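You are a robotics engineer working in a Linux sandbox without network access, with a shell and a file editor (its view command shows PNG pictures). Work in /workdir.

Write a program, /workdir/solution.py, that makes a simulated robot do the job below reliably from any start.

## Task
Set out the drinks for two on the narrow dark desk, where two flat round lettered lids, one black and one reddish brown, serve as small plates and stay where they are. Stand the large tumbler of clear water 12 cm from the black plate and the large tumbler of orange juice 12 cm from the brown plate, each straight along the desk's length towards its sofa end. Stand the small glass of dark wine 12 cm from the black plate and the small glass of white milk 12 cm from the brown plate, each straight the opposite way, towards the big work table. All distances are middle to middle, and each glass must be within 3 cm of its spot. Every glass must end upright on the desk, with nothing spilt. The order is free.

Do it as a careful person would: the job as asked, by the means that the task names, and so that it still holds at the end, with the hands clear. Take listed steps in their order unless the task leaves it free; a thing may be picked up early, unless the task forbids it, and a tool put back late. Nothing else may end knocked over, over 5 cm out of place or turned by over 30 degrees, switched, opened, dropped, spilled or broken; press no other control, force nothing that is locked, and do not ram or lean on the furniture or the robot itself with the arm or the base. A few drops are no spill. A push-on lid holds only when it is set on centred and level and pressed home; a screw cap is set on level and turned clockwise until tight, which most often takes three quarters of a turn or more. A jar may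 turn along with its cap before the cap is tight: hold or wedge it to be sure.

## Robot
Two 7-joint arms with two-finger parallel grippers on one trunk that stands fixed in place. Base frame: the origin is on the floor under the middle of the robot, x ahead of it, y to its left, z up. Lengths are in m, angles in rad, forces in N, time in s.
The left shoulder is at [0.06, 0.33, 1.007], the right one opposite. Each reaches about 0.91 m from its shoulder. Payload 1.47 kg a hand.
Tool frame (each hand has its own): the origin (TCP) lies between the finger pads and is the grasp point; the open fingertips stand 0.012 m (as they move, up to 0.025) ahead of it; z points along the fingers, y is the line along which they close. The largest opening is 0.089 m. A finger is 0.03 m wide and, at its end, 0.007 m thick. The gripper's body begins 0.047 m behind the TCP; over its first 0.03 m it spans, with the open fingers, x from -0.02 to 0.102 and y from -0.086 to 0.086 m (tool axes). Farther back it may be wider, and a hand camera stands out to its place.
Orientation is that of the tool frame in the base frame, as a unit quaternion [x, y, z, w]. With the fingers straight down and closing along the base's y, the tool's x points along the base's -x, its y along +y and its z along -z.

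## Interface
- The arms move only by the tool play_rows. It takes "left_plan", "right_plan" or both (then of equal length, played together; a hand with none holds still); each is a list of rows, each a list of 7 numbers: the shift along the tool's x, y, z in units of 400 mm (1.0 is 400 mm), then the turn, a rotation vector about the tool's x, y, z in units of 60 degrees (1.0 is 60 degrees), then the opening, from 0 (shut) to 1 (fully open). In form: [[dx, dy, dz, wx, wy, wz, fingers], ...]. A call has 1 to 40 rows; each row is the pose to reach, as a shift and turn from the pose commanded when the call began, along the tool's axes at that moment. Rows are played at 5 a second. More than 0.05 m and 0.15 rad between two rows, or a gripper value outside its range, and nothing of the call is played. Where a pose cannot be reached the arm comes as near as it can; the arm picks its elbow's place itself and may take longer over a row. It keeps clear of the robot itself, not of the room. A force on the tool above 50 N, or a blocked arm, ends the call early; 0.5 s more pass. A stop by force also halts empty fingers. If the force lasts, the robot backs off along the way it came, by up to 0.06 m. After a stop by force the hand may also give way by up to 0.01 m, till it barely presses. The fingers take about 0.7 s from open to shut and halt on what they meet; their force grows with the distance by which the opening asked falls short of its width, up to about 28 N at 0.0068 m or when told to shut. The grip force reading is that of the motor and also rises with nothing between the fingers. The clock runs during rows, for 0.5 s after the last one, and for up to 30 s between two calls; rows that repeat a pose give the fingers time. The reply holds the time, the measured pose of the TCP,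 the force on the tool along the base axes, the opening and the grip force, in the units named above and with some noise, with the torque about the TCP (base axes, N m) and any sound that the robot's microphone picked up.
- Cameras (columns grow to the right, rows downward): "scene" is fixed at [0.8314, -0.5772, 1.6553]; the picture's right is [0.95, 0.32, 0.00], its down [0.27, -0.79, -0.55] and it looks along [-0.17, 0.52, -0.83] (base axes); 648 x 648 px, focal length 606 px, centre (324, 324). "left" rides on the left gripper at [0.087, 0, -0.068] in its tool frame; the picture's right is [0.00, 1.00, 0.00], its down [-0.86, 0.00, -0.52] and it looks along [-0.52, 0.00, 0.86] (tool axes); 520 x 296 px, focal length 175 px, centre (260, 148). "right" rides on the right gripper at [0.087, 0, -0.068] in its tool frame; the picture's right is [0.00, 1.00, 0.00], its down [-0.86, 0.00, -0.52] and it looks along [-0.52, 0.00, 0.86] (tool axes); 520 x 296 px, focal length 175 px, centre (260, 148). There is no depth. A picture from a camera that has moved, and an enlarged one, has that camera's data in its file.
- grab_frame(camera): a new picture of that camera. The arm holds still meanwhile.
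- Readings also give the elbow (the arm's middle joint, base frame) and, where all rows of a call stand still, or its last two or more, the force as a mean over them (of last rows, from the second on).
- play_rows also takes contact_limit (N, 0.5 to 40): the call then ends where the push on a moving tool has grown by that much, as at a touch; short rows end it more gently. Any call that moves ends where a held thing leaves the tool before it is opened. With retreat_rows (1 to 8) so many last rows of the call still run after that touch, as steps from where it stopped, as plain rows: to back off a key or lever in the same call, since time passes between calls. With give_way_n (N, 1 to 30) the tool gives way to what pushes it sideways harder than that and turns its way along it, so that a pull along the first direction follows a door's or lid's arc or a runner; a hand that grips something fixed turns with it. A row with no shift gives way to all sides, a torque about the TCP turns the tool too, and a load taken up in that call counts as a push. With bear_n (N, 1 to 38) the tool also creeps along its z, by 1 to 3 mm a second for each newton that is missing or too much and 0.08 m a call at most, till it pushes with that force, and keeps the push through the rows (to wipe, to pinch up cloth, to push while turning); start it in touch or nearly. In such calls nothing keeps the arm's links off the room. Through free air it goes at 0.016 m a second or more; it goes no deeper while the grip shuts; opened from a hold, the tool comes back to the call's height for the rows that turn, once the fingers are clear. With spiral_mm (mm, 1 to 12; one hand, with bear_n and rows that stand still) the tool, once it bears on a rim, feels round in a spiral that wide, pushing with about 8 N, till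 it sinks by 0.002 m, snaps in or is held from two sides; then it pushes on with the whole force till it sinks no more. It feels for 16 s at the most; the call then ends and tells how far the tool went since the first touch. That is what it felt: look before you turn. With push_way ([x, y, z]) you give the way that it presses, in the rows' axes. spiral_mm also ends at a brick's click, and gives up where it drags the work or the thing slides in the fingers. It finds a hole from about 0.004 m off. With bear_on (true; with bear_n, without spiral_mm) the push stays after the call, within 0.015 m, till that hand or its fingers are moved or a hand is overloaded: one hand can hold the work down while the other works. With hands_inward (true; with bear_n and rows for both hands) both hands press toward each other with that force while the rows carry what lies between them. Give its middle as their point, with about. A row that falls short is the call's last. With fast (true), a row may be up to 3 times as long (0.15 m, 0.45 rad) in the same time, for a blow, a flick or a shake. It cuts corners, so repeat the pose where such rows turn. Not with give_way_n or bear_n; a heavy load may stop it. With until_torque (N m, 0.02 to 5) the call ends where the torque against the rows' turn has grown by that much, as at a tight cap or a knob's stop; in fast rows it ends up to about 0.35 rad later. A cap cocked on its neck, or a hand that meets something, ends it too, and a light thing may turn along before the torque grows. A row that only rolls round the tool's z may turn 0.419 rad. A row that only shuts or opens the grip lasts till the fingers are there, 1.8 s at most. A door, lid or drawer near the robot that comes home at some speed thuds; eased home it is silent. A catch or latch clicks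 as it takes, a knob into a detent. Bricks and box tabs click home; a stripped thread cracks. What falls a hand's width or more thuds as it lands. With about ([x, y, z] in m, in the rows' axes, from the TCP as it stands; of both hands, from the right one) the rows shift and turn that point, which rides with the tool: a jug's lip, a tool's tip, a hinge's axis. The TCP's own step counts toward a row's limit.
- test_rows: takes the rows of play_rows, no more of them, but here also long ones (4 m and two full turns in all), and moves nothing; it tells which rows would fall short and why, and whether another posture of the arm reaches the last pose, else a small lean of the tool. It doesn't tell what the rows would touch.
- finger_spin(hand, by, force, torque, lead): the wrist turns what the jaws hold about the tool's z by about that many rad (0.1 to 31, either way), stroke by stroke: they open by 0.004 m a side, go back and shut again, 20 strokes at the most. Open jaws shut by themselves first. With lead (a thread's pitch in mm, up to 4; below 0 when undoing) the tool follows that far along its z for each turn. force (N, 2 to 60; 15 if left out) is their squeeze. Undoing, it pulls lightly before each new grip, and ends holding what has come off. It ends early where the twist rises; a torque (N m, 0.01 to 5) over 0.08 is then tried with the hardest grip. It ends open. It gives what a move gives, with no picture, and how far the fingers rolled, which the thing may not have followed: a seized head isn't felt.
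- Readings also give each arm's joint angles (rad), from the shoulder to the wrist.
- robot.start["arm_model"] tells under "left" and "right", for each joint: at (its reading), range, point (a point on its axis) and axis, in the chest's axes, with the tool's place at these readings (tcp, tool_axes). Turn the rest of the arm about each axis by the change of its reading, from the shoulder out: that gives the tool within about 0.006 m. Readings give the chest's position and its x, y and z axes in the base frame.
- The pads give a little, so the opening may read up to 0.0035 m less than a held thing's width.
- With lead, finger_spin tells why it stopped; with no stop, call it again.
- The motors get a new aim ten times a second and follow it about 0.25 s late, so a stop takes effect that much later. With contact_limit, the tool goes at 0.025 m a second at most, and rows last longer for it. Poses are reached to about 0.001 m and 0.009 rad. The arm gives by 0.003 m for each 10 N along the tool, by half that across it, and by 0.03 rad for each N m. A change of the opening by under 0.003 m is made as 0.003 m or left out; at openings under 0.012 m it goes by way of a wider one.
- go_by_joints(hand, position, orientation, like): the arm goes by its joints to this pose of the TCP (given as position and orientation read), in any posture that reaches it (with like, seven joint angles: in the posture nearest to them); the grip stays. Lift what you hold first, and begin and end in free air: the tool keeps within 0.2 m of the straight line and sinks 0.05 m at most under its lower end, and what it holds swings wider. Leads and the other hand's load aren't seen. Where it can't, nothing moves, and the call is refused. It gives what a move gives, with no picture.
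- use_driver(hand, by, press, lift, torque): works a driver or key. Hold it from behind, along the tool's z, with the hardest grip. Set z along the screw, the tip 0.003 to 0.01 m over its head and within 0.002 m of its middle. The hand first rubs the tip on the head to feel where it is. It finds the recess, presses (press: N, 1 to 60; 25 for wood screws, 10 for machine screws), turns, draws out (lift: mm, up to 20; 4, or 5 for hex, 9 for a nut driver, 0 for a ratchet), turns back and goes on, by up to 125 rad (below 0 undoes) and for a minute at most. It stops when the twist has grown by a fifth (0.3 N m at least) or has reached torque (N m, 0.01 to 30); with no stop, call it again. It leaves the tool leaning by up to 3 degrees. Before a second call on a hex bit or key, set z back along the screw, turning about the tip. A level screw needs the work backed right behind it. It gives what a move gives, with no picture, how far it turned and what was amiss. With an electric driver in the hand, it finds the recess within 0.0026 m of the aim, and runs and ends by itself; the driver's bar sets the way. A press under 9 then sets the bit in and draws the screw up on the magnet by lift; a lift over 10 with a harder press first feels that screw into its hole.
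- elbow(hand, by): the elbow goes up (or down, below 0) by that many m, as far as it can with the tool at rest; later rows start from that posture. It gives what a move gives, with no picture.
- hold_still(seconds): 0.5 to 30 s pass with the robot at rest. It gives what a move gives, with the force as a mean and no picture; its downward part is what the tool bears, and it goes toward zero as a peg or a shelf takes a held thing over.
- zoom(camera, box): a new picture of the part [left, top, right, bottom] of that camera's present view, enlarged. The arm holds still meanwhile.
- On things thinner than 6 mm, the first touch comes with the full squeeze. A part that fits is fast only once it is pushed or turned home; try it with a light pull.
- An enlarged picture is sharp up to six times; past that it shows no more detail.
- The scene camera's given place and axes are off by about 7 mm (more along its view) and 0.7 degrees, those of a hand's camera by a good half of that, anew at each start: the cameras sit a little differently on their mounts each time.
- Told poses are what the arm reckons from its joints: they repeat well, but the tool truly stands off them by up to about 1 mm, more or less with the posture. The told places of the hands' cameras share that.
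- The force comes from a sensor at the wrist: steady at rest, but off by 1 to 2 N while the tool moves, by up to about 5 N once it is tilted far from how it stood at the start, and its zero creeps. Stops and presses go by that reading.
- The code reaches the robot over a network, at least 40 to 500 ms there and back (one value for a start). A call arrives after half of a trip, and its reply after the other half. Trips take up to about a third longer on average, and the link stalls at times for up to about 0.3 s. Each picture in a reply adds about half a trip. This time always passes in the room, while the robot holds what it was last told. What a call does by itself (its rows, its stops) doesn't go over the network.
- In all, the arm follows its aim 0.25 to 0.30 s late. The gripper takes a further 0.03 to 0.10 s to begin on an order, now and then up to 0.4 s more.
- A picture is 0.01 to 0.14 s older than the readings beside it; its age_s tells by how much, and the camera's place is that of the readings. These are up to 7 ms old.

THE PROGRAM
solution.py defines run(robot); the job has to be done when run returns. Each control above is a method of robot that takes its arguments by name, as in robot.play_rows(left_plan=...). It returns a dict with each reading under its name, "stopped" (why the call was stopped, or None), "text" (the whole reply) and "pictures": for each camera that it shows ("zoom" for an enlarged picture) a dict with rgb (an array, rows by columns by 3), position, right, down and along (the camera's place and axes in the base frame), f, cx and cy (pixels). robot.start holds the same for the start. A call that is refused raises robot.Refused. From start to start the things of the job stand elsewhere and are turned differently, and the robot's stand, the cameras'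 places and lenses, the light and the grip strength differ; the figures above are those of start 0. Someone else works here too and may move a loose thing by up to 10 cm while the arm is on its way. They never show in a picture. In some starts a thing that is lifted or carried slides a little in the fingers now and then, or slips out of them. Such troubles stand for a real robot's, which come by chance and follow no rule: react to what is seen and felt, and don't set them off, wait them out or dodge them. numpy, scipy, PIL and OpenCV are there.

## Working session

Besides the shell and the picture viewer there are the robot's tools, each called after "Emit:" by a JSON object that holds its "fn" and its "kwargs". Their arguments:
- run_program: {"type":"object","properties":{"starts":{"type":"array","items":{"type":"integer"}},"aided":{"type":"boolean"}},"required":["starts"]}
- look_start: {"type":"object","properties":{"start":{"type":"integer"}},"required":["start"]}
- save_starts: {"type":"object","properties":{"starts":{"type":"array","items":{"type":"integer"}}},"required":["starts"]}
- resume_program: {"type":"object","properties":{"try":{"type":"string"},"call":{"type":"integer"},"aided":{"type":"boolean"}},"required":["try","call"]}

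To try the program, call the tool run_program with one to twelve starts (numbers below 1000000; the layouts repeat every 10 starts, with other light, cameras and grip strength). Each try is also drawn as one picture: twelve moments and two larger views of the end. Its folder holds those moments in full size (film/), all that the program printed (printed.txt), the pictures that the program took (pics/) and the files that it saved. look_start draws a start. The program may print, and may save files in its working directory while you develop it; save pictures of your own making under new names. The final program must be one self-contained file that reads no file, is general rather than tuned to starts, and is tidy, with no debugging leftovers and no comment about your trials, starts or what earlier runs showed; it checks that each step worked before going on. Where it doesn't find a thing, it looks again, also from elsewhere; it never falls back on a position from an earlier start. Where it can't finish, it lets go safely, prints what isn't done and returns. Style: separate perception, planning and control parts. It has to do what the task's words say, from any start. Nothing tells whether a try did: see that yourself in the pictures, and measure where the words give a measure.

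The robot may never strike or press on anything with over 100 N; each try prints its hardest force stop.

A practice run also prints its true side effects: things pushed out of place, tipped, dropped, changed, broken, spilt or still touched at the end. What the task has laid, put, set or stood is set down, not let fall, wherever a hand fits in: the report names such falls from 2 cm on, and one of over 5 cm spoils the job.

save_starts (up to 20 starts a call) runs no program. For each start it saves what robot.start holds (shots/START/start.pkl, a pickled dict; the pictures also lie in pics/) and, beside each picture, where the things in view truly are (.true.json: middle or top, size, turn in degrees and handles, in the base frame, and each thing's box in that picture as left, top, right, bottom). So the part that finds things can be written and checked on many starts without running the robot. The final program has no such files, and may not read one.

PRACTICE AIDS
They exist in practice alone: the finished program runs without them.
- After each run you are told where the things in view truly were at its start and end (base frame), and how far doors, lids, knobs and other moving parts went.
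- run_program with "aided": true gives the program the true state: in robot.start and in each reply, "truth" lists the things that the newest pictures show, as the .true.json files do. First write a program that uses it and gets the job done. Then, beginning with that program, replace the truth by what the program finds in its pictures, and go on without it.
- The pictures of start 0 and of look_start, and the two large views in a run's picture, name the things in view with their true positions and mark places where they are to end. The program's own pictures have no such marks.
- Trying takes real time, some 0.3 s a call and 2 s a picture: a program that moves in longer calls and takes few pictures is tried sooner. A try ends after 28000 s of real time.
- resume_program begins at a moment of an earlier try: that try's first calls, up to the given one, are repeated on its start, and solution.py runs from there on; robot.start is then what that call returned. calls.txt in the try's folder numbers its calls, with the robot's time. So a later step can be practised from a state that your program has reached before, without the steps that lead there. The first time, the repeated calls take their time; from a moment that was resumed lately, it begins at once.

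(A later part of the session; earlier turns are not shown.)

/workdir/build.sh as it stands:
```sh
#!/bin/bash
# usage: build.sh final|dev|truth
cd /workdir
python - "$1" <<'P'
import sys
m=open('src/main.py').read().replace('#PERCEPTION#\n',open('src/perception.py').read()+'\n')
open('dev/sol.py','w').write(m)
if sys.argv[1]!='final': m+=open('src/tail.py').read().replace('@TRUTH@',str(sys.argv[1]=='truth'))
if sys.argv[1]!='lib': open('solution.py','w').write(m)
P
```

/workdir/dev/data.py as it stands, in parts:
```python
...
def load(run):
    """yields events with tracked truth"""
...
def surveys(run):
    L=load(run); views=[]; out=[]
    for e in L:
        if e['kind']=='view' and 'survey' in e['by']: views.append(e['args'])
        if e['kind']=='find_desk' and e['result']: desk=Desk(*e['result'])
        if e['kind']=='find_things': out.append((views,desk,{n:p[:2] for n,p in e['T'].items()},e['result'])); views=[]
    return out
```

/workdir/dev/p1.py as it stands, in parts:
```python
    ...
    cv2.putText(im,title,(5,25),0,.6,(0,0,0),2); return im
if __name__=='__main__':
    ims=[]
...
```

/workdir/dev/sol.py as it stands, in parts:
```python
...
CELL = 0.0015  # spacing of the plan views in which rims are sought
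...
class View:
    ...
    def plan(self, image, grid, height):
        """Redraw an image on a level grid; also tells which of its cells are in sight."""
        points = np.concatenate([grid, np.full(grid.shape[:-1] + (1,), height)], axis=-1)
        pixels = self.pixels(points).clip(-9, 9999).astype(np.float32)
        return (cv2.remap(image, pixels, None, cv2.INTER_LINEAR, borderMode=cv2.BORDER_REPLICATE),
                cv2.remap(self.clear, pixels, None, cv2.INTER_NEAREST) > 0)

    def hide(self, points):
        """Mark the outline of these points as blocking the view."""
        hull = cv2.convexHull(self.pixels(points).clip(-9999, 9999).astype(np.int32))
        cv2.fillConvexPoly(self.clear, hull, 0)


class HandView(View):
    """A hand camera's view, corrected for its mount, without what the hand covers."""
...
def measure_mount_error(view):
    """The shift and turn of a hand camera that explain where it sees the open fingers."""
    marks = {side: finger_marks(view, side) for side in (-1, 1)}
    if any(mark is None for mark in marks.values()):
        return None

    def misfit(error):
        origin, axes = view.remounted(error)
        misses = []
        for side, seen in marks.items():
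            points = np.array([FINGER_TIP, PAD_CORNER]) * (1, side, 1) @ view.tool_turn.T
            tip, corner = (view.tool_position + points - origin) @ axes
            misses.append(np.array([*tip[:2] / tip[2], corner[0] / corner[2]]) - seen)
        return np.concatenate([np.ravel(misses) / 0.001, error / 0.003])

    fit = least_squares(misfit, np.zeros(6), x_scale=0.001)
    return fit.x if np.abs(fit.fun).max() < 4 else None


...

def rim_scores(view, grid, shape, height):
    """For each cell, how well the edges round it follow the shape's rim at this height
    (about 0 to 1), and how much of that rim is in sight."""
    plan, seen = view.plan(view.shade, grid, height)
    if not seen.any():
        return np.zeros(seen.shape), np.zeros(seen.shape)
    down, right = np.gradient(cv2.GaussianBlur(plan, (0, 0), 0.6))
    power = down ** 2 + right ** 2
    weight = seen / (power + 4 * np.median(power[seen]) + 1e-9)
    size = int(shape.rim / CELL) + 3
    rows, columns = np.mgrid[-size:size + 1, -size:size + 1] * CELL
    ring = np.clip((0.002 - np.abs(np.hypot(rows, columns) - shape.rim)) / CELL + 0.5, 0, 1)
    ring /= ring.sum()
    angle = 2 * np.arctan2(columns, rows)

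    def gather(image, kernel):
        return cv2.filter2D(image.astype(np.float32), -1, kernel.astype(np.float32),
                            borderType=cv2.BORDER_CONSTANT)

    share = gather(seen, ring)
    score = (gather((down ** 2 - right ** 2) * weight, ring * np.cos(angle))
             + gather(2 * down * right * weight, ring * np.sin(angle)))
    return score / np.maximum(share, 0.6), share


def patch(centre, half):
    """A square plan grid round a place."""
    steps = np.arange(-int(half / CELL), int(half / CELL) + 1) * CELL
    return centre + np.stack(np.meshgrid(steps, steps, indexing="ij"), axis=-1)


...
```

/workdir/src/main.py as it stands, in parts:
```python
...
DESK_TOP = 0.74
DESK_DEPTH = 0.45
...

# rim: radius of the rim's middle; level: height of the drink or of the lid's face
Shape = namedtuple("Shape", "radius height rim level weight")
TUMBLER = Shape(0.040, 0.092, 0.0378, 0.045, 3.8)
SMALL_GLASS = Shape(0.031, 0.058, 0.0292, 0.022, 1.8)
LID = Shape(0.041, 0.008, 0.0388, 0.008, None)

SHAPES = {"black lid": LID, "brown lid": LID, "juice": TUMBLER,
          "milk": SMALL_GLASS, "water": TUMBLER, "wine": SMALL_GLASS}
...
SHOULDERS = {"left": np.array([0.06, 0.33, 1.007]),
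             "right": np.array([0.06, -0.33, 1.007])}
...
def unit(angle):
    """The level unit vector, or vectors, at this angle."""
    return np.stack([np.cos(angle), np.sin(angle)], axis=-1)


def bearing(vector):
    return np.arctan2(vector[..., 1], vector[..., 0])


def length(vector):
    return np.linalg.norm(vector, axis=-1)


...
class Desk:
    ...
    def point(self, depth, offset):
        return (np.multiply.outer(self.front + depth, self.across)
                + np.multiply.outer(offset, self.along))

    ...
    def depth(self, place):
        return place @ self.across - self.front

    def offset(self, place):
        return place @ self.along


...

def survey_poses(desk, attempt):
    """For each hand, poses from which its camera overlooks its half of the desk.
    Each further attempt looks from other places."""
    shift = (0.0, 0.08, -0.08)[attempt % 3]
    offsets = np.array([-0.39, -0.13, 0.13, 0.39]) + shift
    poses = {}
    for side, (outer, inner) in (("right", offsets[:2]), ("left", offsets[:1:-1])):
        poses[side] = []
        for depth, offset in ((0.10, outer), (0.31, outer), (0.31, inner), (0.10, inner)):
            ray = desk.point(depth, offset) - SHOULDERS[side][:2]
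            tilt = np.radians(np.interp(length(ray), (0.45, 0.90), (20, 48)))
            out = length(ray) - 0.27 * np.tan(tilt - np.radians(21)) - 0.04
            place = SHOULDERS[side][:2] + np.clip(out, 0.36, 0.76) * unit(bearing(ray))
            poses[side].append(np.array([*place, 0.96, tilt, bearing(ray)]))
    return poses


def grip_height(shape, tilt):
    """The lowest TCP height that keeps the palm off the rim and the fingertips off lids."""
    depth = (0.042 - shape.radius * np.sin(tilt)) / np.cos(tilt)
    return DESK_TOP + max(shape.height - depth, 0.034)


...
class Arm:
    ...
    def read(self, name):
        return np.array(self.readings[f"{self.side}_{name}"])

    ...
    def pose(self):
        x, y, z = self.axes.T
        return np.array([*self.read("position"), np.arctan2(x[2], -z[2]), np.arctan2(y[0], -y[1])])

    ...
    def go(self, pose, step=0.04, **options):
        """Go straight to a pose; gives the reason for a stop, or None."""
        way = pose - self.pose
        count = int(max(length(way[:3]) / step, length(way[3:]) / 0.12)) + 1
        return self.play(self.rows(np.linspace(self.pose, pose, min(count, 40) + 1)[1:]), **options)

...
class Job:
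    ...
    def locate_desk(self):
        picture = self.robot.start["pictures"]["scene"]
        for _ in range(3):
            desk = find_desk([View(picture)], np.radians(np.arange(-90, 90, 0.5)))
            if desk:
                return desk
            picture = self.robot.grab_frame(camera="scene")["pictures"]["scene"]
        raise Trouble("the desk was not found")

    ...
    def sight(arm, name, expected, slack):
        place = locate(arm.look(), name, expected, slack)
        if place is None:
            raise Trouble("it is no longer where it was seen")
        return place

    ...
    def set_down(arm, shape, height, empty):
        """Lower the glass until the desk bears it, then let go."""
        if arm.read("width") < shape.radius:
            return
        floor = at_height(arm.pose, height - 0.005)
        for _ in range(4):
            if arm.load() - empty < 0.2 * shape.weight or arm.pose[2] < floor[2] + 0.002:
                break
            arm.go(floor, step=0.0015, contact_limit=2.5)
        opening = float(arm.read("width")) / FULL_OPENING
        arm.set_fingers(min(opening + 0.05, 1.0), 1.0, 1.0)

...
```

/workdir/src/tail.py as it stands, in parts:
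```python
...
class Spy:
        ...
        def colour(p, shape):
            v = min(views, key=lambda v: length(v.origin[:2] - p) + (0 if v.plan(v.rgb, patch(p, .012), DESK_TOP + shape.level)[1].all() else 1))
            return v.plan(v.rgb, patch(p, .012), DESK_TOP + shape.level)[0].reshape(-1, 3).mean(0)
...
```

View /workdir/dev/a.png

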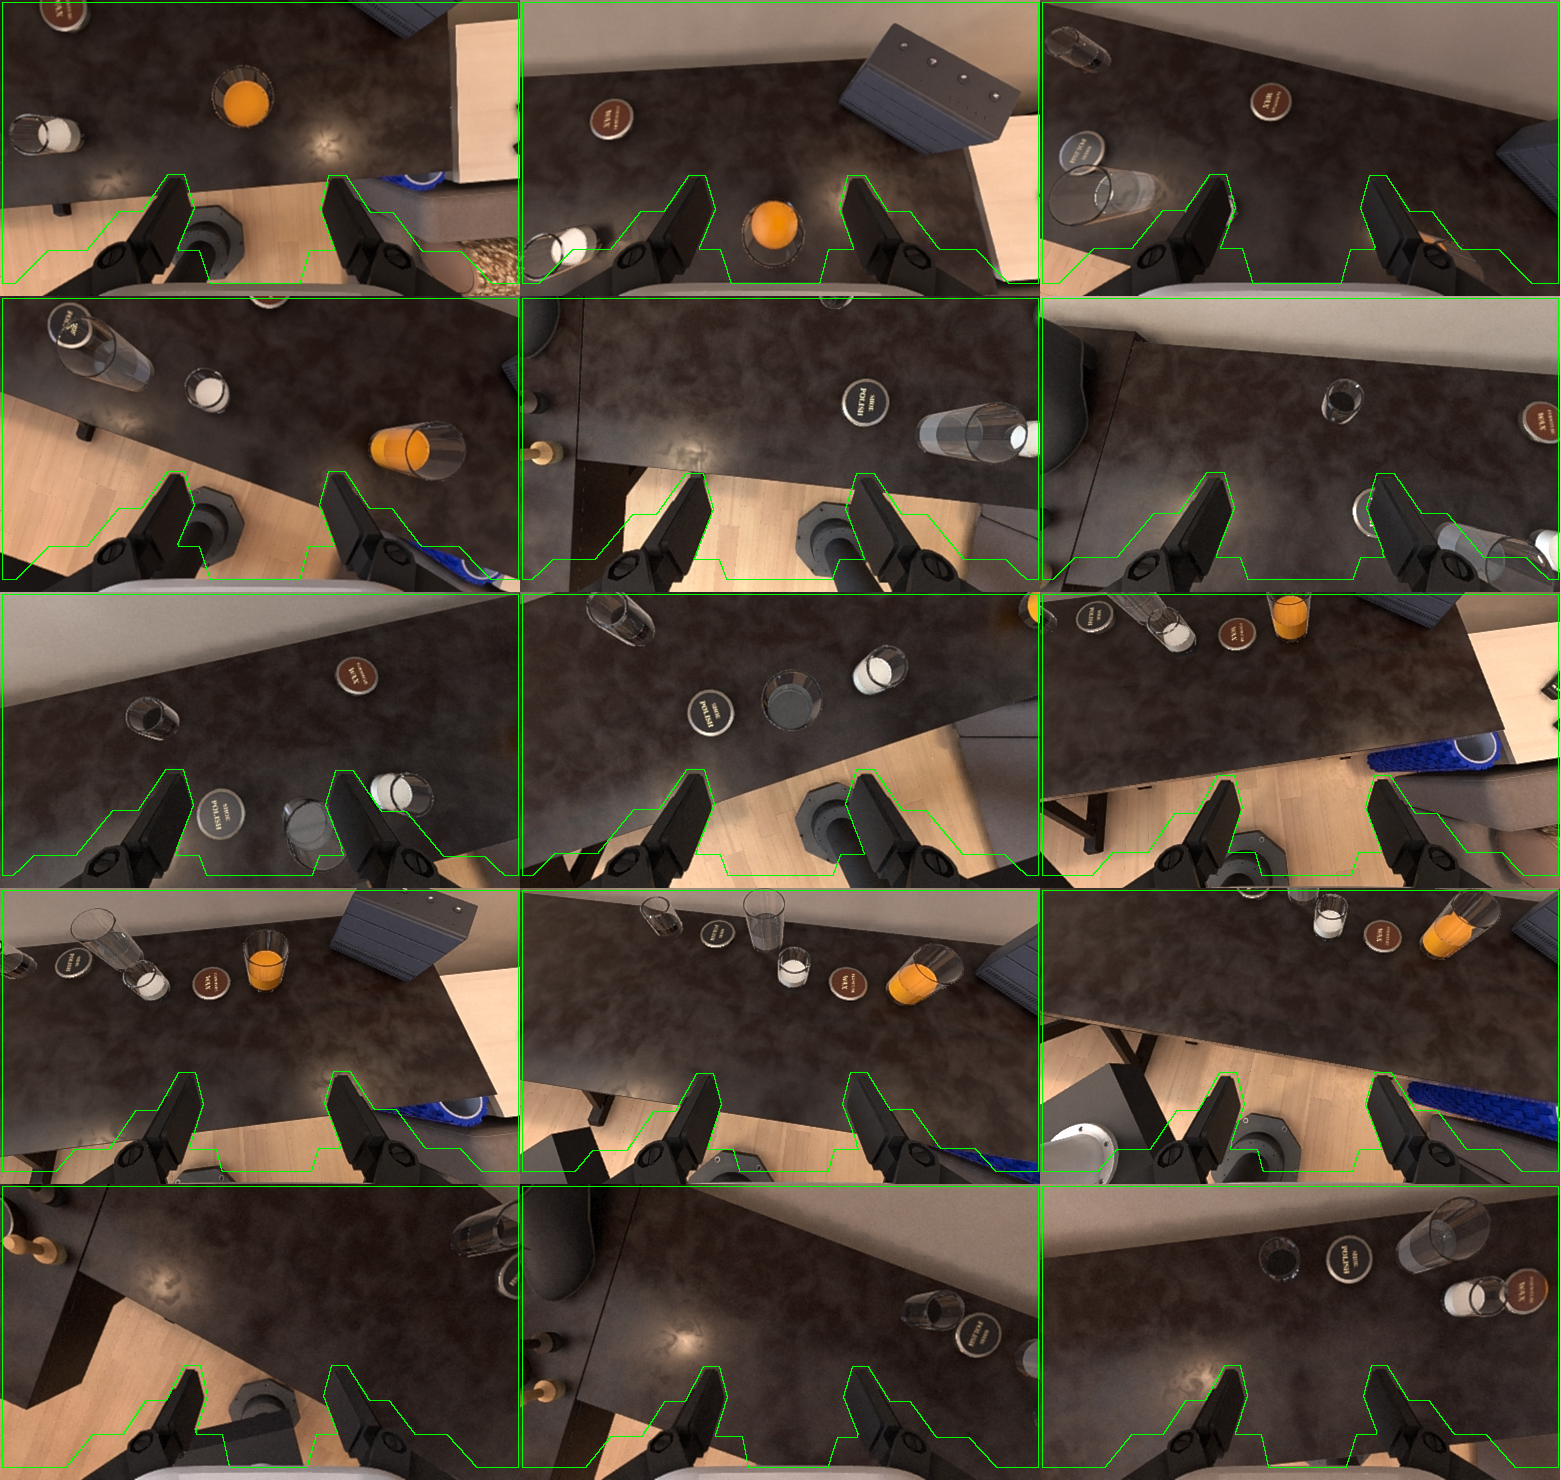

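```bash
cd /workdir && cat > dev/f1.py <<'EOF'
import sys,time; sys.path.insert(0,'dev')
from data import *
def combined(views,grid,shape):
    h=DESK_TOP+shape.height; num=den=0
    for v in views:
        s,share=rim_scores(v,grid,shape,h)
        d2=length(grid-v.origin[:2])**2+(v.origin[2]-h)**2
        w=np.clip((share-.5)/.3,0,1)*((v.origin[2]-h)**2/d2)**1.5
        num=num+w*ndimage.maximum_filter(s,3); den=den+w
    return num/(den+.15),den
def peaks(S,grid,n=7):
    m=(S==ndimage.maximum_filter(S,15))&(S>0.05); idx=np.argwhere(m); o=np.argsort(-S[m])[:n]
    return [(S[tuple(i)],grid[tuple(i)],tuple(i)) for i in idx[o]]
def disc(views,p,shape,r0,r1):
    out=[];W=[]; h=DESK_TOP+shape.level
    for v in views:
        g=patch(p,r1); rr=length(g-p); im,seen=v.plan(v.rgb,g,h); k=(rr>=r0)&(rr<=r1)
        if seen[k].mean()>.7:
            out.append(np.median(im[k&seen],0)); W.append(length(p-v.origin[:2]))
    return out[np.argmin(W)] if out else None
if __name__=='__main__':
  for run in sys.argv[1:]:
    for k,(args,desk,T,_) in enumerate(surveys(run)):
        if k in (1,3): continue
        views=[HandView(*a) for a in args]; t=time.time()
        grid=desk.grid(np.arange(-0.03,DESK_DEPTH+0.03,CELL),np.arange(-.66,.66,CELL))
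        for nm,shape in(('tumb',TUMBLER),('small',SMALL_GLASS),('lid',LID)):
            S,den=combined(views,grid,shape); line=[]
            for s,p,i in peaks(S,grid,5):
                n=min(T,key=lambda n:length(T[n]-p)); d=length(T[n]-p)
                line.append('%s%.2f %s %.0f w%.1f %s'%('*' if SHAPES[n] is shape and d<.008 else '',s,n[:5],d*1e3,den[i],'' if SHAPES[n] is not shape or d>.008 else disc(views,p,shape,0,.02).astype(int)))
            print(run[-2:],k,nm,' | '.join(line))
  print(time.time()-t)
EOF
python dev/f1.py runs/008_start11 runs/008_start12
```

```text
11 0 tumb *0.53 juice 3 w2.2 [221 128  26] | *0.46 water 1 w1.8 [78 75 74] | 0.24 black 400 w0.2  | 0.24 juice 233 w0.5  | 0.24 juice 247 w0.4 
11 0 small *0.58 wine 3 w1.4 [28 24 21] | *0.57 milk 3 w2.2 [217 196 180] | 0.41 juice 3 w2.3  | 0.41 brown 29 w1.3  | 0.34 black 27 w1.7 
11 0 lid *0.80 black 5 w2.9 [102  94  87] | *0.79 brown 5 w1.6 [98 63 43] | 0.48 juice 8 w2.4  | 0.46 juice 6 w2.4  | 0.37 water 4 w3.1 
11 2 tumb *0.53 water 1 w2.5 [79 76 76] | *0.53 juice 1 w2.1 [229 134  27] | 0.25 juice 232 w0.5  | 0.24 juice 153 w0.9  | 0.24 wine 297 w0.2 
11 2 small *0.56 milk 3 w2.2 [213 191 174] | *0.52 wine 2 w2.2 [26 24 23] | 0.42 juice 6 w2.3  | 0.39 brown 32 w1.2  | 0.38 black 26 w1.6 
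11 2 lid *0.80 black 4 w2.7 [101  92  86] | *0.78 brown 4 w1.5 [108  70  47] | 0.51 juice 5 w2.4  | 0.37 water 4 w3.5  | 0.33 milk 6 w2.7 
11 4 tumb *0.57 juice 3 w1.1 [197 115  23] | *0.52 water 2 w2.5 [95 91 91] | 0.28 milk 54 w0.9  | 0.24 juice 338 w0.5  | 0.24 juice 421 w0.9 
11 4 small *0.51 milk 1 w1.2 [225 213 199] | *0.50 wine 2 w2.2 [22 20 19] | 0.40 brown 33 w1.3  | 0.37 black 27 w1.6  | 0.37 juice 3 w1.2 
11 4 lid *0.80 black 5 w2.7 [103  95  89] | *0.75 brown 5 w1.5 [94 60 40] | 0.42 juice 4 w1.5  | 0.36 water 4 w3.4  | 0.33 milk 6 w1.6 
12 0 tumb *0.51 juice 2 w2.4 [244 148  35] | *0.46 water 1 w2.5 [73 65 62] | 0.31 black 19 w0.9  | 0.29 wine 192 w0.4  | 0.29 wine 197 w0.1 
12 0 small *0.59 milk 2 w2.9 [239 219 200] | 0.47 juice 2 w2.7  | 0.47 black 22 w1.3  | *0.47 wine 2 w1.8 [65 55 53] | 0.33 brown 41 w1.6 
12 0 lid *0.80 brown 5 w1.9 [109  69  46] | *0.79 black 2 w1.6 [71 57 44] | 0.36 juice 3 w3.3  | 0.36 water 3 w3.3  | 0.31 milk 10 w3.4 
12 2 tumb *0.45 water 1 w2.5 [74 66 63] | *0.43 juice 3 w0.7 [245 149  44] | 0.33 wine 194 w0.2  | 0.33 black 25 w0.9  | 0.30 wine 189 w0.5 
12 2 small *0.55 milk 3 w1.5 [206 191 177] | 0.48 black 17 w1.3  | *0.47 wine 3 w1.9 [67 57 55] | 0.35 juice 8 w1.2  | 0.34 brown 41 w1.6 
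12 2 lid *0.80 black 2 w1.6 [73 58 46] | *0.78 brown 3 w1.9 [111  71  47] | 0.41 juice 7 w1.5  | 0.37 water 3 w3.3  | 0.36 milk 10 w1.9 
12 4 tumb *0.48 water 4 w0.7 [66 58 55] | *0.44 juice 3 w0.7 [218 133  38] | 0.32 black 25 w0.9  | 0.31 wine 439 w0.2  | 0.29 wine 431 w0.5 
12 4 small *0.58 wine 5 w1.4 [24 18 15] | *0.51 milk 3 w1.5 [225 208 193] | 0.49 black 21 w1.3  | 0.34 juice 8 w1.2  | 0.33 brown 41 w1.6 
12 4 lid *0.80 black 4 w1.6 [64 51 40] | *0.78 brown 5 w1.9 [99 64 42] | 0.42 juice 7 w1.5  | 0.37 milk 10 w2.0  | 0.32 water 7 w1.2 
1.9831264019012451
```

```bash
cd /workdir && cat > dev/f2.py <<'EOF'
import sys,time; sys.path.insert(0,'dev')
from data import *
# profile of ring response over radius and height for each kind of glass
res={}
for run in sys.argv[1:]:
    for k,(args,desk,T,_) in enumerate(surveys(run)):
        if k in (1,3): continue
        views=[HandView(*a) for a in args]
        for n in ('water','juice','wine','milk'):
            sh=SHAPES[n]; g=patch(T[n],.055); c=len(g)//2
            Z=np.arange(0,sh.height+.0121,.006); R=np.arange(sh.radius-.012,sh.radius+.0021,.002)
            M=np.zeros((len(Z),len(R))); W=0
            for v in views:
                if length(v.origin[:2]-T[n])>.3 or rim_scores(v,g,sh,DESK_TOP+sh.height)[1][c,c]<.9 or rim_scores(v,g,sh,DESK_TOP)[1][c,c]<.9: continue
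                W+=1
                for i,z in enumerate(Z):
                    for j,r in enumerate(R): M[i,j]+=rim_scores(v,g,sh._replace(rim=r),DESK_TOP+z)[0][c-1:c+2,c-1:c+2].max()
            res.setdefault(n,[0,0,Z,R]); res[n][0]+=M; res[n][1]+=W
np.set_printoptions(precision=2,suppress=True,linewidth=200)
for n,(M,W,Z,R) in res.items():
    print(n,W,'r',(R*1e3).round())
    for z,m in zip(Z,M/W): print('  %3.0f'%(z*1e3),m)
EOF
python dev/f2.py runs/008_start11 runs/008_start12
```

```text
water 19 r [28. 30. 32. 34. 36. 38. 40. 42.]
    0 [0.17 0.18 0.23 0.29 0.3  0.23 0.18 0.15]
    6 [0.18 0.22 0.27 0.29 0.32 0.32 0.27 0.2 ]
   12 [0.09 0.17 0.27 0.34 0.38 0.37 0.3  0.26]
   18 [0.1  0.14 0.18 0.28 0.39 0.44 0.38 0.28]
   24 [0.14 0.17 0.2  0.25 0.32 0.35 0.34 0.27]
   30 [0.18 0.19 0.2  0.22 0.27 0.26 0.24 0.18]
   36 [0.22 0.21 0.19 0.21 0.25 0.27 0.25 0.17]
   42 [0.14 0.19 0.25 0.34 0.33 0.3  0.24 0.16]
   48 [0.12 0.18 0.26 0.34 0.34 0.26 0.2  0.14]
   54 [0.16 0.21 0.25 0.22 0.17 0.17 0.19 0.19]
   60 [0.12 0.17 0.19 0.15 0.12 0.14 0.16 0.18]
   66 [0.12 0.15 0.16 0.14 0.13 0.16 0.19 0.2 ]
   72 [0.13 0.14 0.14 0.13 0.15 0.18 0.22 0.22]
   78 [0.18 0.19 0.17 0.15 0.17 0.23 0.27 0.26]
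   84 [0.12 0.17 0.21 0.24 0.28 0.31 0.33 0.29]
   90 [0.06 0.07 0.14 0.24 0.38 0.47 0.51 0.36]
   96 [0.09 0.16 0.23 0.32 0.38 0.44 0.4  0.26]
  102 [0.18 0.22 0.26 0.3  0.28 0.26 0.2  0.15]
juice 13 r [28. 30. 32. 34. 36. 38. 40. 42.]
    0 [0.25 0.29 0.33 0.35 0.37 0.34 0.28 0.24]
    6 [0.2  0.28 0.35 0.39 0.41 0.39 0.33 0.26]
   12 [0.15 0.21 0.31 0.39 0.43 0.44 0.4  0.33]
   18 [0.14 0.17 0.21 0.3  0.42 0.47 0.47 0.41]
   24 [0.12 0.15 0.2  0.25 0.34 0.47 0.49 0.41]
   30 [0.13 0.18 0.23 0.28 0.38 0.45 0.42 0.37]
   36 [0.11 0.19 0.27 0.38 0.5  0.51 0.44 0.36]
   42 [0.07 0.16 0.31 0.52 0.65 0.58 0.42 0.26]
   48 [0.12 0.29 0.47 0.63 0.63 0.45 0.26 0.17]
   54 [0.3  0.4  0.51 0.48 0.34 0.25 0.23 0.2 ]
   60 [0.3  0.3  0.35 0.33 0.25 0.21 0.21 0.2 ]
   66 [0.24 0.27 0.31 0.27 0.21 0.2  0.22 0.21]
   72 [0.27 0.28 0.27 0.24 0.21 0.2  0.24 0.25]
   78 [0.24 0.26 0.29 0.27 0.23 0.25 0.29 0.28]
   84 [0.13 0.19 0.25 0.29 0.33 0.38 0.38 0.36]
   90 [0.06 0.08 0.15 0.25 0.38 0.49 0.56 0.46]
   96 [0.06 0.12 0.22 0.3  0.39 0.52 0.49 0.34]
  102 [0.18 0.23 0.27 0.28 0.28 0.29 0.29 0.27]
wine 14 r [19. 21. 23. 25. 27. 29. 31. 33.]
    0 [0.14 0.17 0.2  0.23 0.27 0.3  0.32 0.27]
    6 [0.13 0.17 0.2  0.25 0.31 0.35 0.37 0.34]
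   12 [0.1  0.14 0.19 0.29 0.38 0.4  0.4  0.36]
   18 [0.1  0.16 0.28 0.4  0.43 0.41 0.4  0.31]
   24 [0.15 0.29 0.43 0.47 0.43 0.34 0.28 0.24]
   30 [0.31 0.41 0.47 0.41 0.3  0.23 0.23 0.24]
   36 [0.34 0.4  0.39 0.3  0.22 0.2  0.25 0.27]
   42 [0.33 0.38 0.36 0.28 0.24 0.23 0.27 0.31]
   48 [0.32 0.36 0.37 0.33 0.32 0.33 0.34 0.35]
   54 [0.19 0.32 0.37 0.43 0.44 0.42 0.41 0.37]
   60 [0.11 0.22 0.35 0.46 0.5  0.5  0.43 0.29]
   66 [0.18 0.26 0.33 0.41 0.47 0.43 0.31 0.21]
milk 13 r [19. 21. 23. 25. 27. 29. 31. 33.]
    0 [0.13 0.21 0.28 0.3  0.34 0.35 0.35 0.33]
    6 [0.07 0.11 0.21 0.3  0.37 0.44 0.49 0.45]
   12 [0.07 0.09 0.13 0.22 0.37 0.49 0.57 0.6 ]
   18 [0.05 0.07 0.13 0.22 0.36 0.51 0.61 0.64]
   24 [0.05 0.12 0.24 0.34 0.48 0.56 0.53 0.5 ]
   30 [0.26 0.39 0.45 0.41 0.41 0.39 0.34 0.33]
   36 [0.5  0.51 0.42 0.25 0.13 0.14 0.27 0.32]
   42 [0.48 0.42 0.33 0.22 0.16 0.16 0.22 0.31]
   48 [0.33 0.34 0.34 0.3  0.3  0.32 0.33 0.36]
   54 [0.12 0.24 0.33 0.39 0.47 0.48 0.49 0.48]
   60 [0.04 0.11 0.23 0.43 0.48 0.57 0.6  0.45]
   66 [0.13 0.19 0.25 0.31 0.43 0.49 0.41 0.3 ]
```

```bash
cd /workdir && cat > dev/f3.py <<'EOF'
import sys,time; sys.path.insert(0,'dev')
from data import *
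from f1 import peaks
def sectors(view,grid,rim,height,N=4,k=4,sig=.6):
    plan, seen = view.plan(view.shade, grid, height)
    if not seen.any(): return np.zeros((2,N)+seen.shape,'f4')
    down, right = np.gradient(cv2.GaussianBlur(plan, (0, 0), sig))
    power = down ** 2 + right ** 2
    weight = seen / (power + k * np.median(power[seen]) + 1e-9)
    size = int(rim / CELL) + 3
    rows, columns = np.mgrid[-size:size + 1, -size:size + 1] * CELL
    ring = np.clip((0.002 - np.abs(np.hypot(rows, columns) - rim)) / CELL + 0.5, 0, 1)
    a=np.arctan2(columns, rows); f=lambda im,k: cv2.filter2D(im.astype('f4'),-1,k.astype('f4'),borderType=cv2.BORDER_CONSTANT)
    C=(down ** 2 - right ** 2) * weight; S=2 * down * right * weight; o=[];s=[]
    for q in range(N):
        r=ring*(np.floor((a+np.pi)/(2*np.pi)*N)%N==q); r/=r.sum()
        o.append(f(C,r*np.cos(2*a))+f(S,r*np.sin(2*a))); s.append(f(seen,r))
    return np.array([o,s])
def combined(views,grid,rim,h):
    num=den=0
    for v in views:
        s,share=sectors(v,grid,rim,h)
        d2=length(grid-v.origin[:2])**2+(v.origin[2]-h)**2
        w=((v.origin[2]-h)**2/d2)**1.5
        num=num+w*s; den=den+w*share
    return num/(den+.15)
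def cyl(p,shape,m=.004):
    a=unit(np.linspace(0,2*np.pi,24))*(shape.radius+m)+p
    return np.vstack([np.c_[a,np.full(24,z)] for z in (DESK_TOP,DESK_TOP+shape.height)])
R={}
for run in sys.argv[1:]:
    for k,(args,desk,T,_) in enumerate(surveys(run)):
        views=[HandView(*a) for a in args]
        grid=desk.grid(np.arange(-0.03,DESK_DEPTH+0.03,CELL),np.arange(-.66,.66,CELL)); ok=(abs(desk.depth(grid)-.225)<.205)&(abs(desk.offset(grid))<.62)
        for nm,shape,r2 in(('lid',LID,.034),('tumb',TUMBLER,.035),('small',SMALL_GLASS,.025)):
            Q=combined(views,grid,shape.rim,DESK_TOP+shape.height); Q2=combined(views,grid,r2,DESK_TOP+shape.level)
            V={'mean':Q.mean(0),'low2':np.sort(Q,0)[:2].mean(0),'min':Q.min(0),'both':(Q+Q2).mean(0)/2,'bothlow':np.sort(Q+Q2,0)[:2].mean(0)/2,'minmean':np.minimum(Q.mean(0),Q2.mean(0))}
            mine=[n for n in T if SHAPES[n] is shape]
            for n in mine: ok&=length(grid-T[n])>2*shape.radius-.005
            for vn,S in V.items():
                R.setdefault((nm,vn),[]).append([min(S[length(grid-T[n])<.007].max() for n in mine),S[ok].max()])
            for n in mine:
                for v in views: v.hide(cyl(T[n],shape))
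for k,v in R.items():
    v=np.array(v); print(k,'true min %.2f mean %.2f  false max %.2f mean %.2f'%(v[:,0].min(),v[:,0].mean(),v[:,1].max(),v[:,1].mean()))
EOF
time python dev/f3.py runs/008_start11 runs/008_start12
```

```text
('lid', 'mean') true min 0.75 mean 0.77  false max 0.46 mean 0.39
('lid', 'low2') true min 0.73 mean 0.75  false max 0.44 mean 0.30
('lid', 'min') true min 0.71 mean 0.73  false max 0.42 mean 0.29
('lid', 'both') true min 0.68 mean 0.70  false max 0.36 mean 0.35
('lid', 'bothlow') true min 0.65 mean 0.67  false max 0.34 mean 0.28
('lid', 'minmean') true min 0.67 mean 0.69  false max 0.36 mean 0.32
('tumb', 'mean') true min 0.40 mean 0.46  false max 0.25 mean 0.21
('tumb', 'low2') true min 0.33 mean 0.40  false max 0.22 mean 0.17
('tumb', 'min') true min 0.30 mean 0.38  false max 0.22 mean 0.16
('tumb', 'both') true min 0.38 mean 0.43  false max 0.21 mean 0.19
('tumb', 'bothlow') true min 0.32 mean 0.39  false max 0.20 mean 0.16
('tumb', 'minmean') true min 0.32 mean 0.38  false max 0.21 mean 0.15
('small', 'mean') true min 0.43 mean 0.48  false max 0.25 mean 0.21
('small', 'low2') true min 0.38 mean 0.44  false max 0.19 mean 0.15
('small', 'min') true min 0.35 mean 0.43  false max 0.17 mean 0.14
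('small', 'both') true min 0.37 mean 0.42  false max 0.21 mean 0.17
('small', 'bothlow') true min 0.33 mean 0.37  false max 0.17 mean 0.12
('small', 'minmean') true min 0.31 mean 0.35  false max 0.21 mean 0.15
real	2m26.921s
user	2m24.507s
sys	0m1.222s
```

```bash
cd /workdir && python - <<'EOF'
p=open('src/perception.py').read()
p=p[:p.index('def rim_scores')]+'''def ring_scores(view, grid, radius, height):
    """For each cell, how well the edges round it follow a level circle of this radius
    (0 to 1, summed over the part in sight), and the share of the circle in sight."""
    plan, seen = view.plan(view.shade, grid, DESK_TOP + height)
    if not seen.any():
        return np.zeros(seen.shape), np.zeros(seen.shape)
    down, right = np.gradient(cv2.GaussianBlur(plan, (0, 0), 0.6))
    power = down ** 2 + right ** 2
    weight = seen / (power + 4 * np.median(power[seen]) + 1e-9)
    size = int(radius / CELL) + 3
    rows, columns = np.mgrid[-size:size + 1, -size:size + 1] * CELL
    ring = np.clip((0.002 - np.abs(np.hypot(rows, columns) - radius)) / CELL + 0.5, 0, 1)
    ring /= ring.sum()
    angle = 2 * np.arctan2(columns, rows)

    def gather(image, kernel):
        return cv2.filter2D(image.astype(np.float32), -1, kernel.astype(np.float32),
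                            borderType=cv2.BORDER_CONSTANT)

    return (gather((down ** 2 - right ** 2) * weight, ring * np.cos(angle))
            + gather(2 * down * right * weight, ring * np.sin(angle))), gather(seen, ring)


def steepness(view, places, height):
    """A weight that is 1 straight below the camera and falls off for slanting looks."""
    drop = view.origin[2] - DESK_TOP - height
    return (drop / np.hypot(length(places - view.origin[:2]), drop)) ** 3


def shape_scores(views, grid, shape):
    """For each cell, how well the shape's rim and face fit there in all the views."""
    total = weight = 0
    for view, (radius, height) in product(views, ((shape.rim, shape.height),
                                                  (shape.face, shape.level))):
        score, share = ring_scores(view, grid, radius, height)
        steep = steepness(view, grid, height)
        total, weight = total + steep * score, weight + steep * share
    return total / (weight + 0.3)


def summit(scores, grid, allowed):
    """The highest allowed score and its place, found to a fraction of a cell."""
    row, column = np.unravel_index(np.where(allowed, scores, -1).argmax(), scores.shape)
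    around = np.s_[max(row - 1, 0):row + 2, max(column - 1, 0):column + 2]
    weights = np.maximum(scores[around] - 0.6 * scores[row, column], 1e-9)
    return scores[row, column], np.average(grid[around].reshape(-1, 2), 0, weights.ravel())


def patch(centre, half):
    """A square plan grid round a place."""
    steps = np.arange(-int(half / CELL), int(half / CELL) + 1) * CELL
    return centre + np.stack(np.meshgrid(steps, steps, indexing="ij"), axis=-1)


def cylinder(place, shape):
    """Points round the foot and the top of a thing."""
    circle = place + (shape.radius + 0.004) * unit(np.linspace(0, 2 * np.pi, 24))
    return np.array([[*point, DESK_TOP + height] for point in circle
                     for height in (0, shape.height)])


def face_colour(views, place, shape):
    """The red, green and blue of a drink or of a lid's face, mostly as seen from above."""
    total = weight = 1e-9
    for view in views:
        colours, seen = view.plan(view.rgb, patch(place, 0.7 * shape.face), DESK_TOP + shape.level)
        if seen.any():
            steep = seen.mean() * steepness(view, place, shape.level) ** 2
            total, weight = total + steep * np.median(colours[seen], axis=0), weight + steep
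    return np.ones(3) * total / weight


def redness(colour):
    return np.log((colour[0] + 10) / (colour[1:].mean() + 10))


def lightness(colour):
    return np.log(colour.mean() + 10)


# The pairs of one shape, plainest first: the least score of a find, the two names,
# and the trait in which the second exceeds the first by at least so much.
PAIRS = ((LID, 0.45, ("black lid", "brown lid"), redness, 0.12),
         (TUMBLER, 0.26, ("water", "juice"), redness, 0.4),
         (SMALL_GLASS, 0.26, ("wine", "milk"), lightness, 0.5))


def find_things(views, desk):
    """The places of the lids and glasses by name; what is in doubt is left out.
    Each pair found is blanked in the views, so that its edges mislead no later search."""
    grid = desk.grid(np.arange(-0.03, DESK_DEPTH + 0.03, CELL), np.arange(-0.66, 0.66, CELL))
    inside = ((np.abs(desk.depth(grid) - DESK_DEPTH / 2) < DESK_DEPTH / 2 - 0.015)
              & (np.abs(desk.offset(grid)) < 0.62))
    things = {}
    for shape, least, names, trait, margin in PAIRS:
        scores, allowed, places = shape_scores(views, grid, shape), inside.copy(), []
        for name, place in things.items():
            allowed &= length(grid - place) > shape.radius + SHAPES[name].radius - 0.008
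        for _ in names:
            score, place = summit(scores, grid, allowed)
            if score < least:
                return things
            allowed &= length(grid - place) > 2 * shape.radius - 0.008
            places.append(place)
        traits = [trait(face_colour(views, place, shape)) for place in places]
        if abs(traits[1] - traits[0]) < margin:
            return things
        things.update(zip(names, places if traits[0] < traits[1] else places[::-1]))
        for view, place in product(views, places):
            view.hide(cylinder(place, shape))
    return things


def locate(view, name, expected, slack):
    """The place of a glass in a close view, or None if it is not near the expected one."""
    shape = SHAPES[name]
    grid = patch(expected, shape.radius + slack + 0.01)
    scores, share = ring_scores(view, grid, shape.rim, shape.height)
    score, place = summit(scores / np.maximum(share, 0.6), grid, length(grid - expected) <= slack)
    return place if score > 0.15 else None
'''
p=p.replace("return fit.x if np.abs(fit.fun).max() < 4 else None","return fit.x if np.abs(fit.fun).max() < 5 else None")
open('src/perception.py','w').write(p)
m=open('src/main.py').read()
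m=m.replace('''# rim: radius of the rim's middle; level: height of the drink or of the lid's face
Shape = namedtuple("Shape", "radius height rim level weight")
TUMBLER = Shape(0.040, 0.092, 0.0378, 0.045, 3.8)
SMALL_GLASS = Shape(0.031, 0.058, 0.0292, 0.022, 1.8)
LID = Shape(0.041, 0.008, 0.0388, 0.008, None)
''','''# rim: radius of the rim's middle; face, level: radius and height of the drink or the label
Shape = namedtuple("Shape", "radius height rim face level weight")
TUMBLER = Shape(0.040, 0.092, 0.0378, 0.035, 0.045, 3.8)
SMALL_GLASS = Shape(0.031, 0.058, 0.0292, 0.025, 0.024, 1.8)
LID = Shape(0.041, 0.008, 0.0388, 0.034, 0.008, None)
''')
a=m.index('def survey_poses'); b=m.index('def grip_height')
m=m[:a]+'''def survey_poses(desk, attempt):
    """For each hand, the poses from which its camera overlooks the nearer part of the
    desk.  Each further attempt looks from other places."""
    shift = (0.0, 0.08, -0.08)[attempt % 3]
    poses = {side: [] for side in SHOULDERS}
    for index, offset in enumerate(np.array([-0.36, -0.12, 0.12, 0.36]) + shift):
        for depth in (0.11, 0.33) if index % 2 == 0 else (0.33, 0.11):
            aim = desk.point(depth, offset)
            side = min(SHOULDERS, key=lambda s: length(aim - SHOULDERS[s][:2]))
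            ray = aim - SHOULDERS[side][:2]
            tilt = np.radians(np.interp(length(ray), (0.45, 0.90), (20, 46)))
            out = length(ray) - 0.27 * np.tan(tilt - np.radians(21)) - 0.03
            place = SHOULDERS[side][:2] + np.clip(out, 0.36, 0.78) * unit(bearing(ray))
            poses[side].append(np.array([*place, 0.96, tilt, bearing(ray)]))
    return poses


'''+m[b:]
m=m.replace('''        for _ in range(4):
            if arm.load() - empty < 0.2 * shape.weight or arm.pose[2] < floor[2] + 0.002:
                break
            arm.go(floor, step=0.0015, contact_limit=2.5)
''','''        for _ in range(3):
            weight = arm.load() - empty
            if weight < 0.5 * shape.weight or arm.pose[2] < floor[2] + 0.002:
                break
            arm.go(floor, step=0.0015, contact_limit=float(weight + 1.2))
''')
open('src/main.py','w').write(m)
EOF
./build.sh dev
cat > dev/f4.py <<'EOF'
import sys,time; sys.path.insert(0,'dev')
from data import *
import sol
rec=[]; _s=sol.summit
def s2(*a):
    r=_s(*a); rec.append(r[0]); rec_all.append(a); return r
sol.summit=s2
tr=[]
sol.PAIRS=tuple((a,b,c,(lambda f:(lambda x:(tr.append(f(x)),tr[-1])[1]))(d),e) for a,b,c,d,e in sol.PAIRS)
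for run in sys.argv[1:]:
    for k,(args,desk,T,_) in enumerate(surveys(run)):
        rec.clear(); tr.clear(); rec_all=[]; t=time.time()
        F=find_things([HandView(*a) for a in args],desk)
        false=[a[0][a[2]].max() for a in rec_all[1::2]]
        print(run.split('/')[1],k,'err',' '.join('%2.0f'%(1e3*length(F[n]-T[n])) if n in F else '--' for n in T),'score',np.round(rec[1::2],2),'false',np.round(false,2),'trait',np.abs(np.diff(tr)[::2]).round(2),'%.1f'%(time.time()-t),flush=True)
EOF
python dev/f4.py runs/008_start11 runs/008_start12
```

```text
008_start11 0 err  1  1  1  3  0  1 score [0.73 0.46 0.45] false [0.33 0.21 0.22] trait [0.55 0.91 1.73] 6.0
008_start11 1 err  1  2  2  4  0  1 score [0.72 0.47 0.48] false [0.35 0.23 0.2 ] trait [0.55 0.92 1.81] 6.1
008_start11 2 err  1  1  1  3  0  1 score [0.72 0.46 0.48] false [0.36 0.23 0.2 ] trait [0.56 0.91 1.8 ] 6.0
008_start11 3 err  1  0  1  3  1  1 score [0.7  0.46 0.48] false [0.37 0.22 0.21] trait [0.55 0.86 1.83] 6.3
008_start11 4 err  2  1  2  2  0  1 score [0.68 0.44 0.43] false [0.37 0.21 0.2 ] trait [0.55 0.86 1.86] 6.7
008_start12 0 err  2  2  2  2  2  3 score [0.69 0.4  0.38] false [0.33 0.18 0.14] trait [0.48 0.78 1.41] 6.0
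008_start12 1 err  3  3  2  2  4  2 score [0.7  0.4  0.37] false [0.32 0.19 0.17] trait [0.47 0.73 1.41] 6.4
008_start12 2 err  3  3  2  3  2  3 score [0.69 0.39 0.37] false [0.36 0.19 0.16] trait [0.46 0.73 1.32] 6.3
008_start12 3 err  2  4  2  3  4  3 score [0.7  0.37 0.38] false [0.36 0.18 0.17] trait [0.47 0.72 1.35] 6.2
008_start12 4 err  2  3  3  3  2  3 score [0.7  0.38 0.4 ] false [0.37 0.21 0.16] trait [0.45 0.72 1.83] 6.0
```

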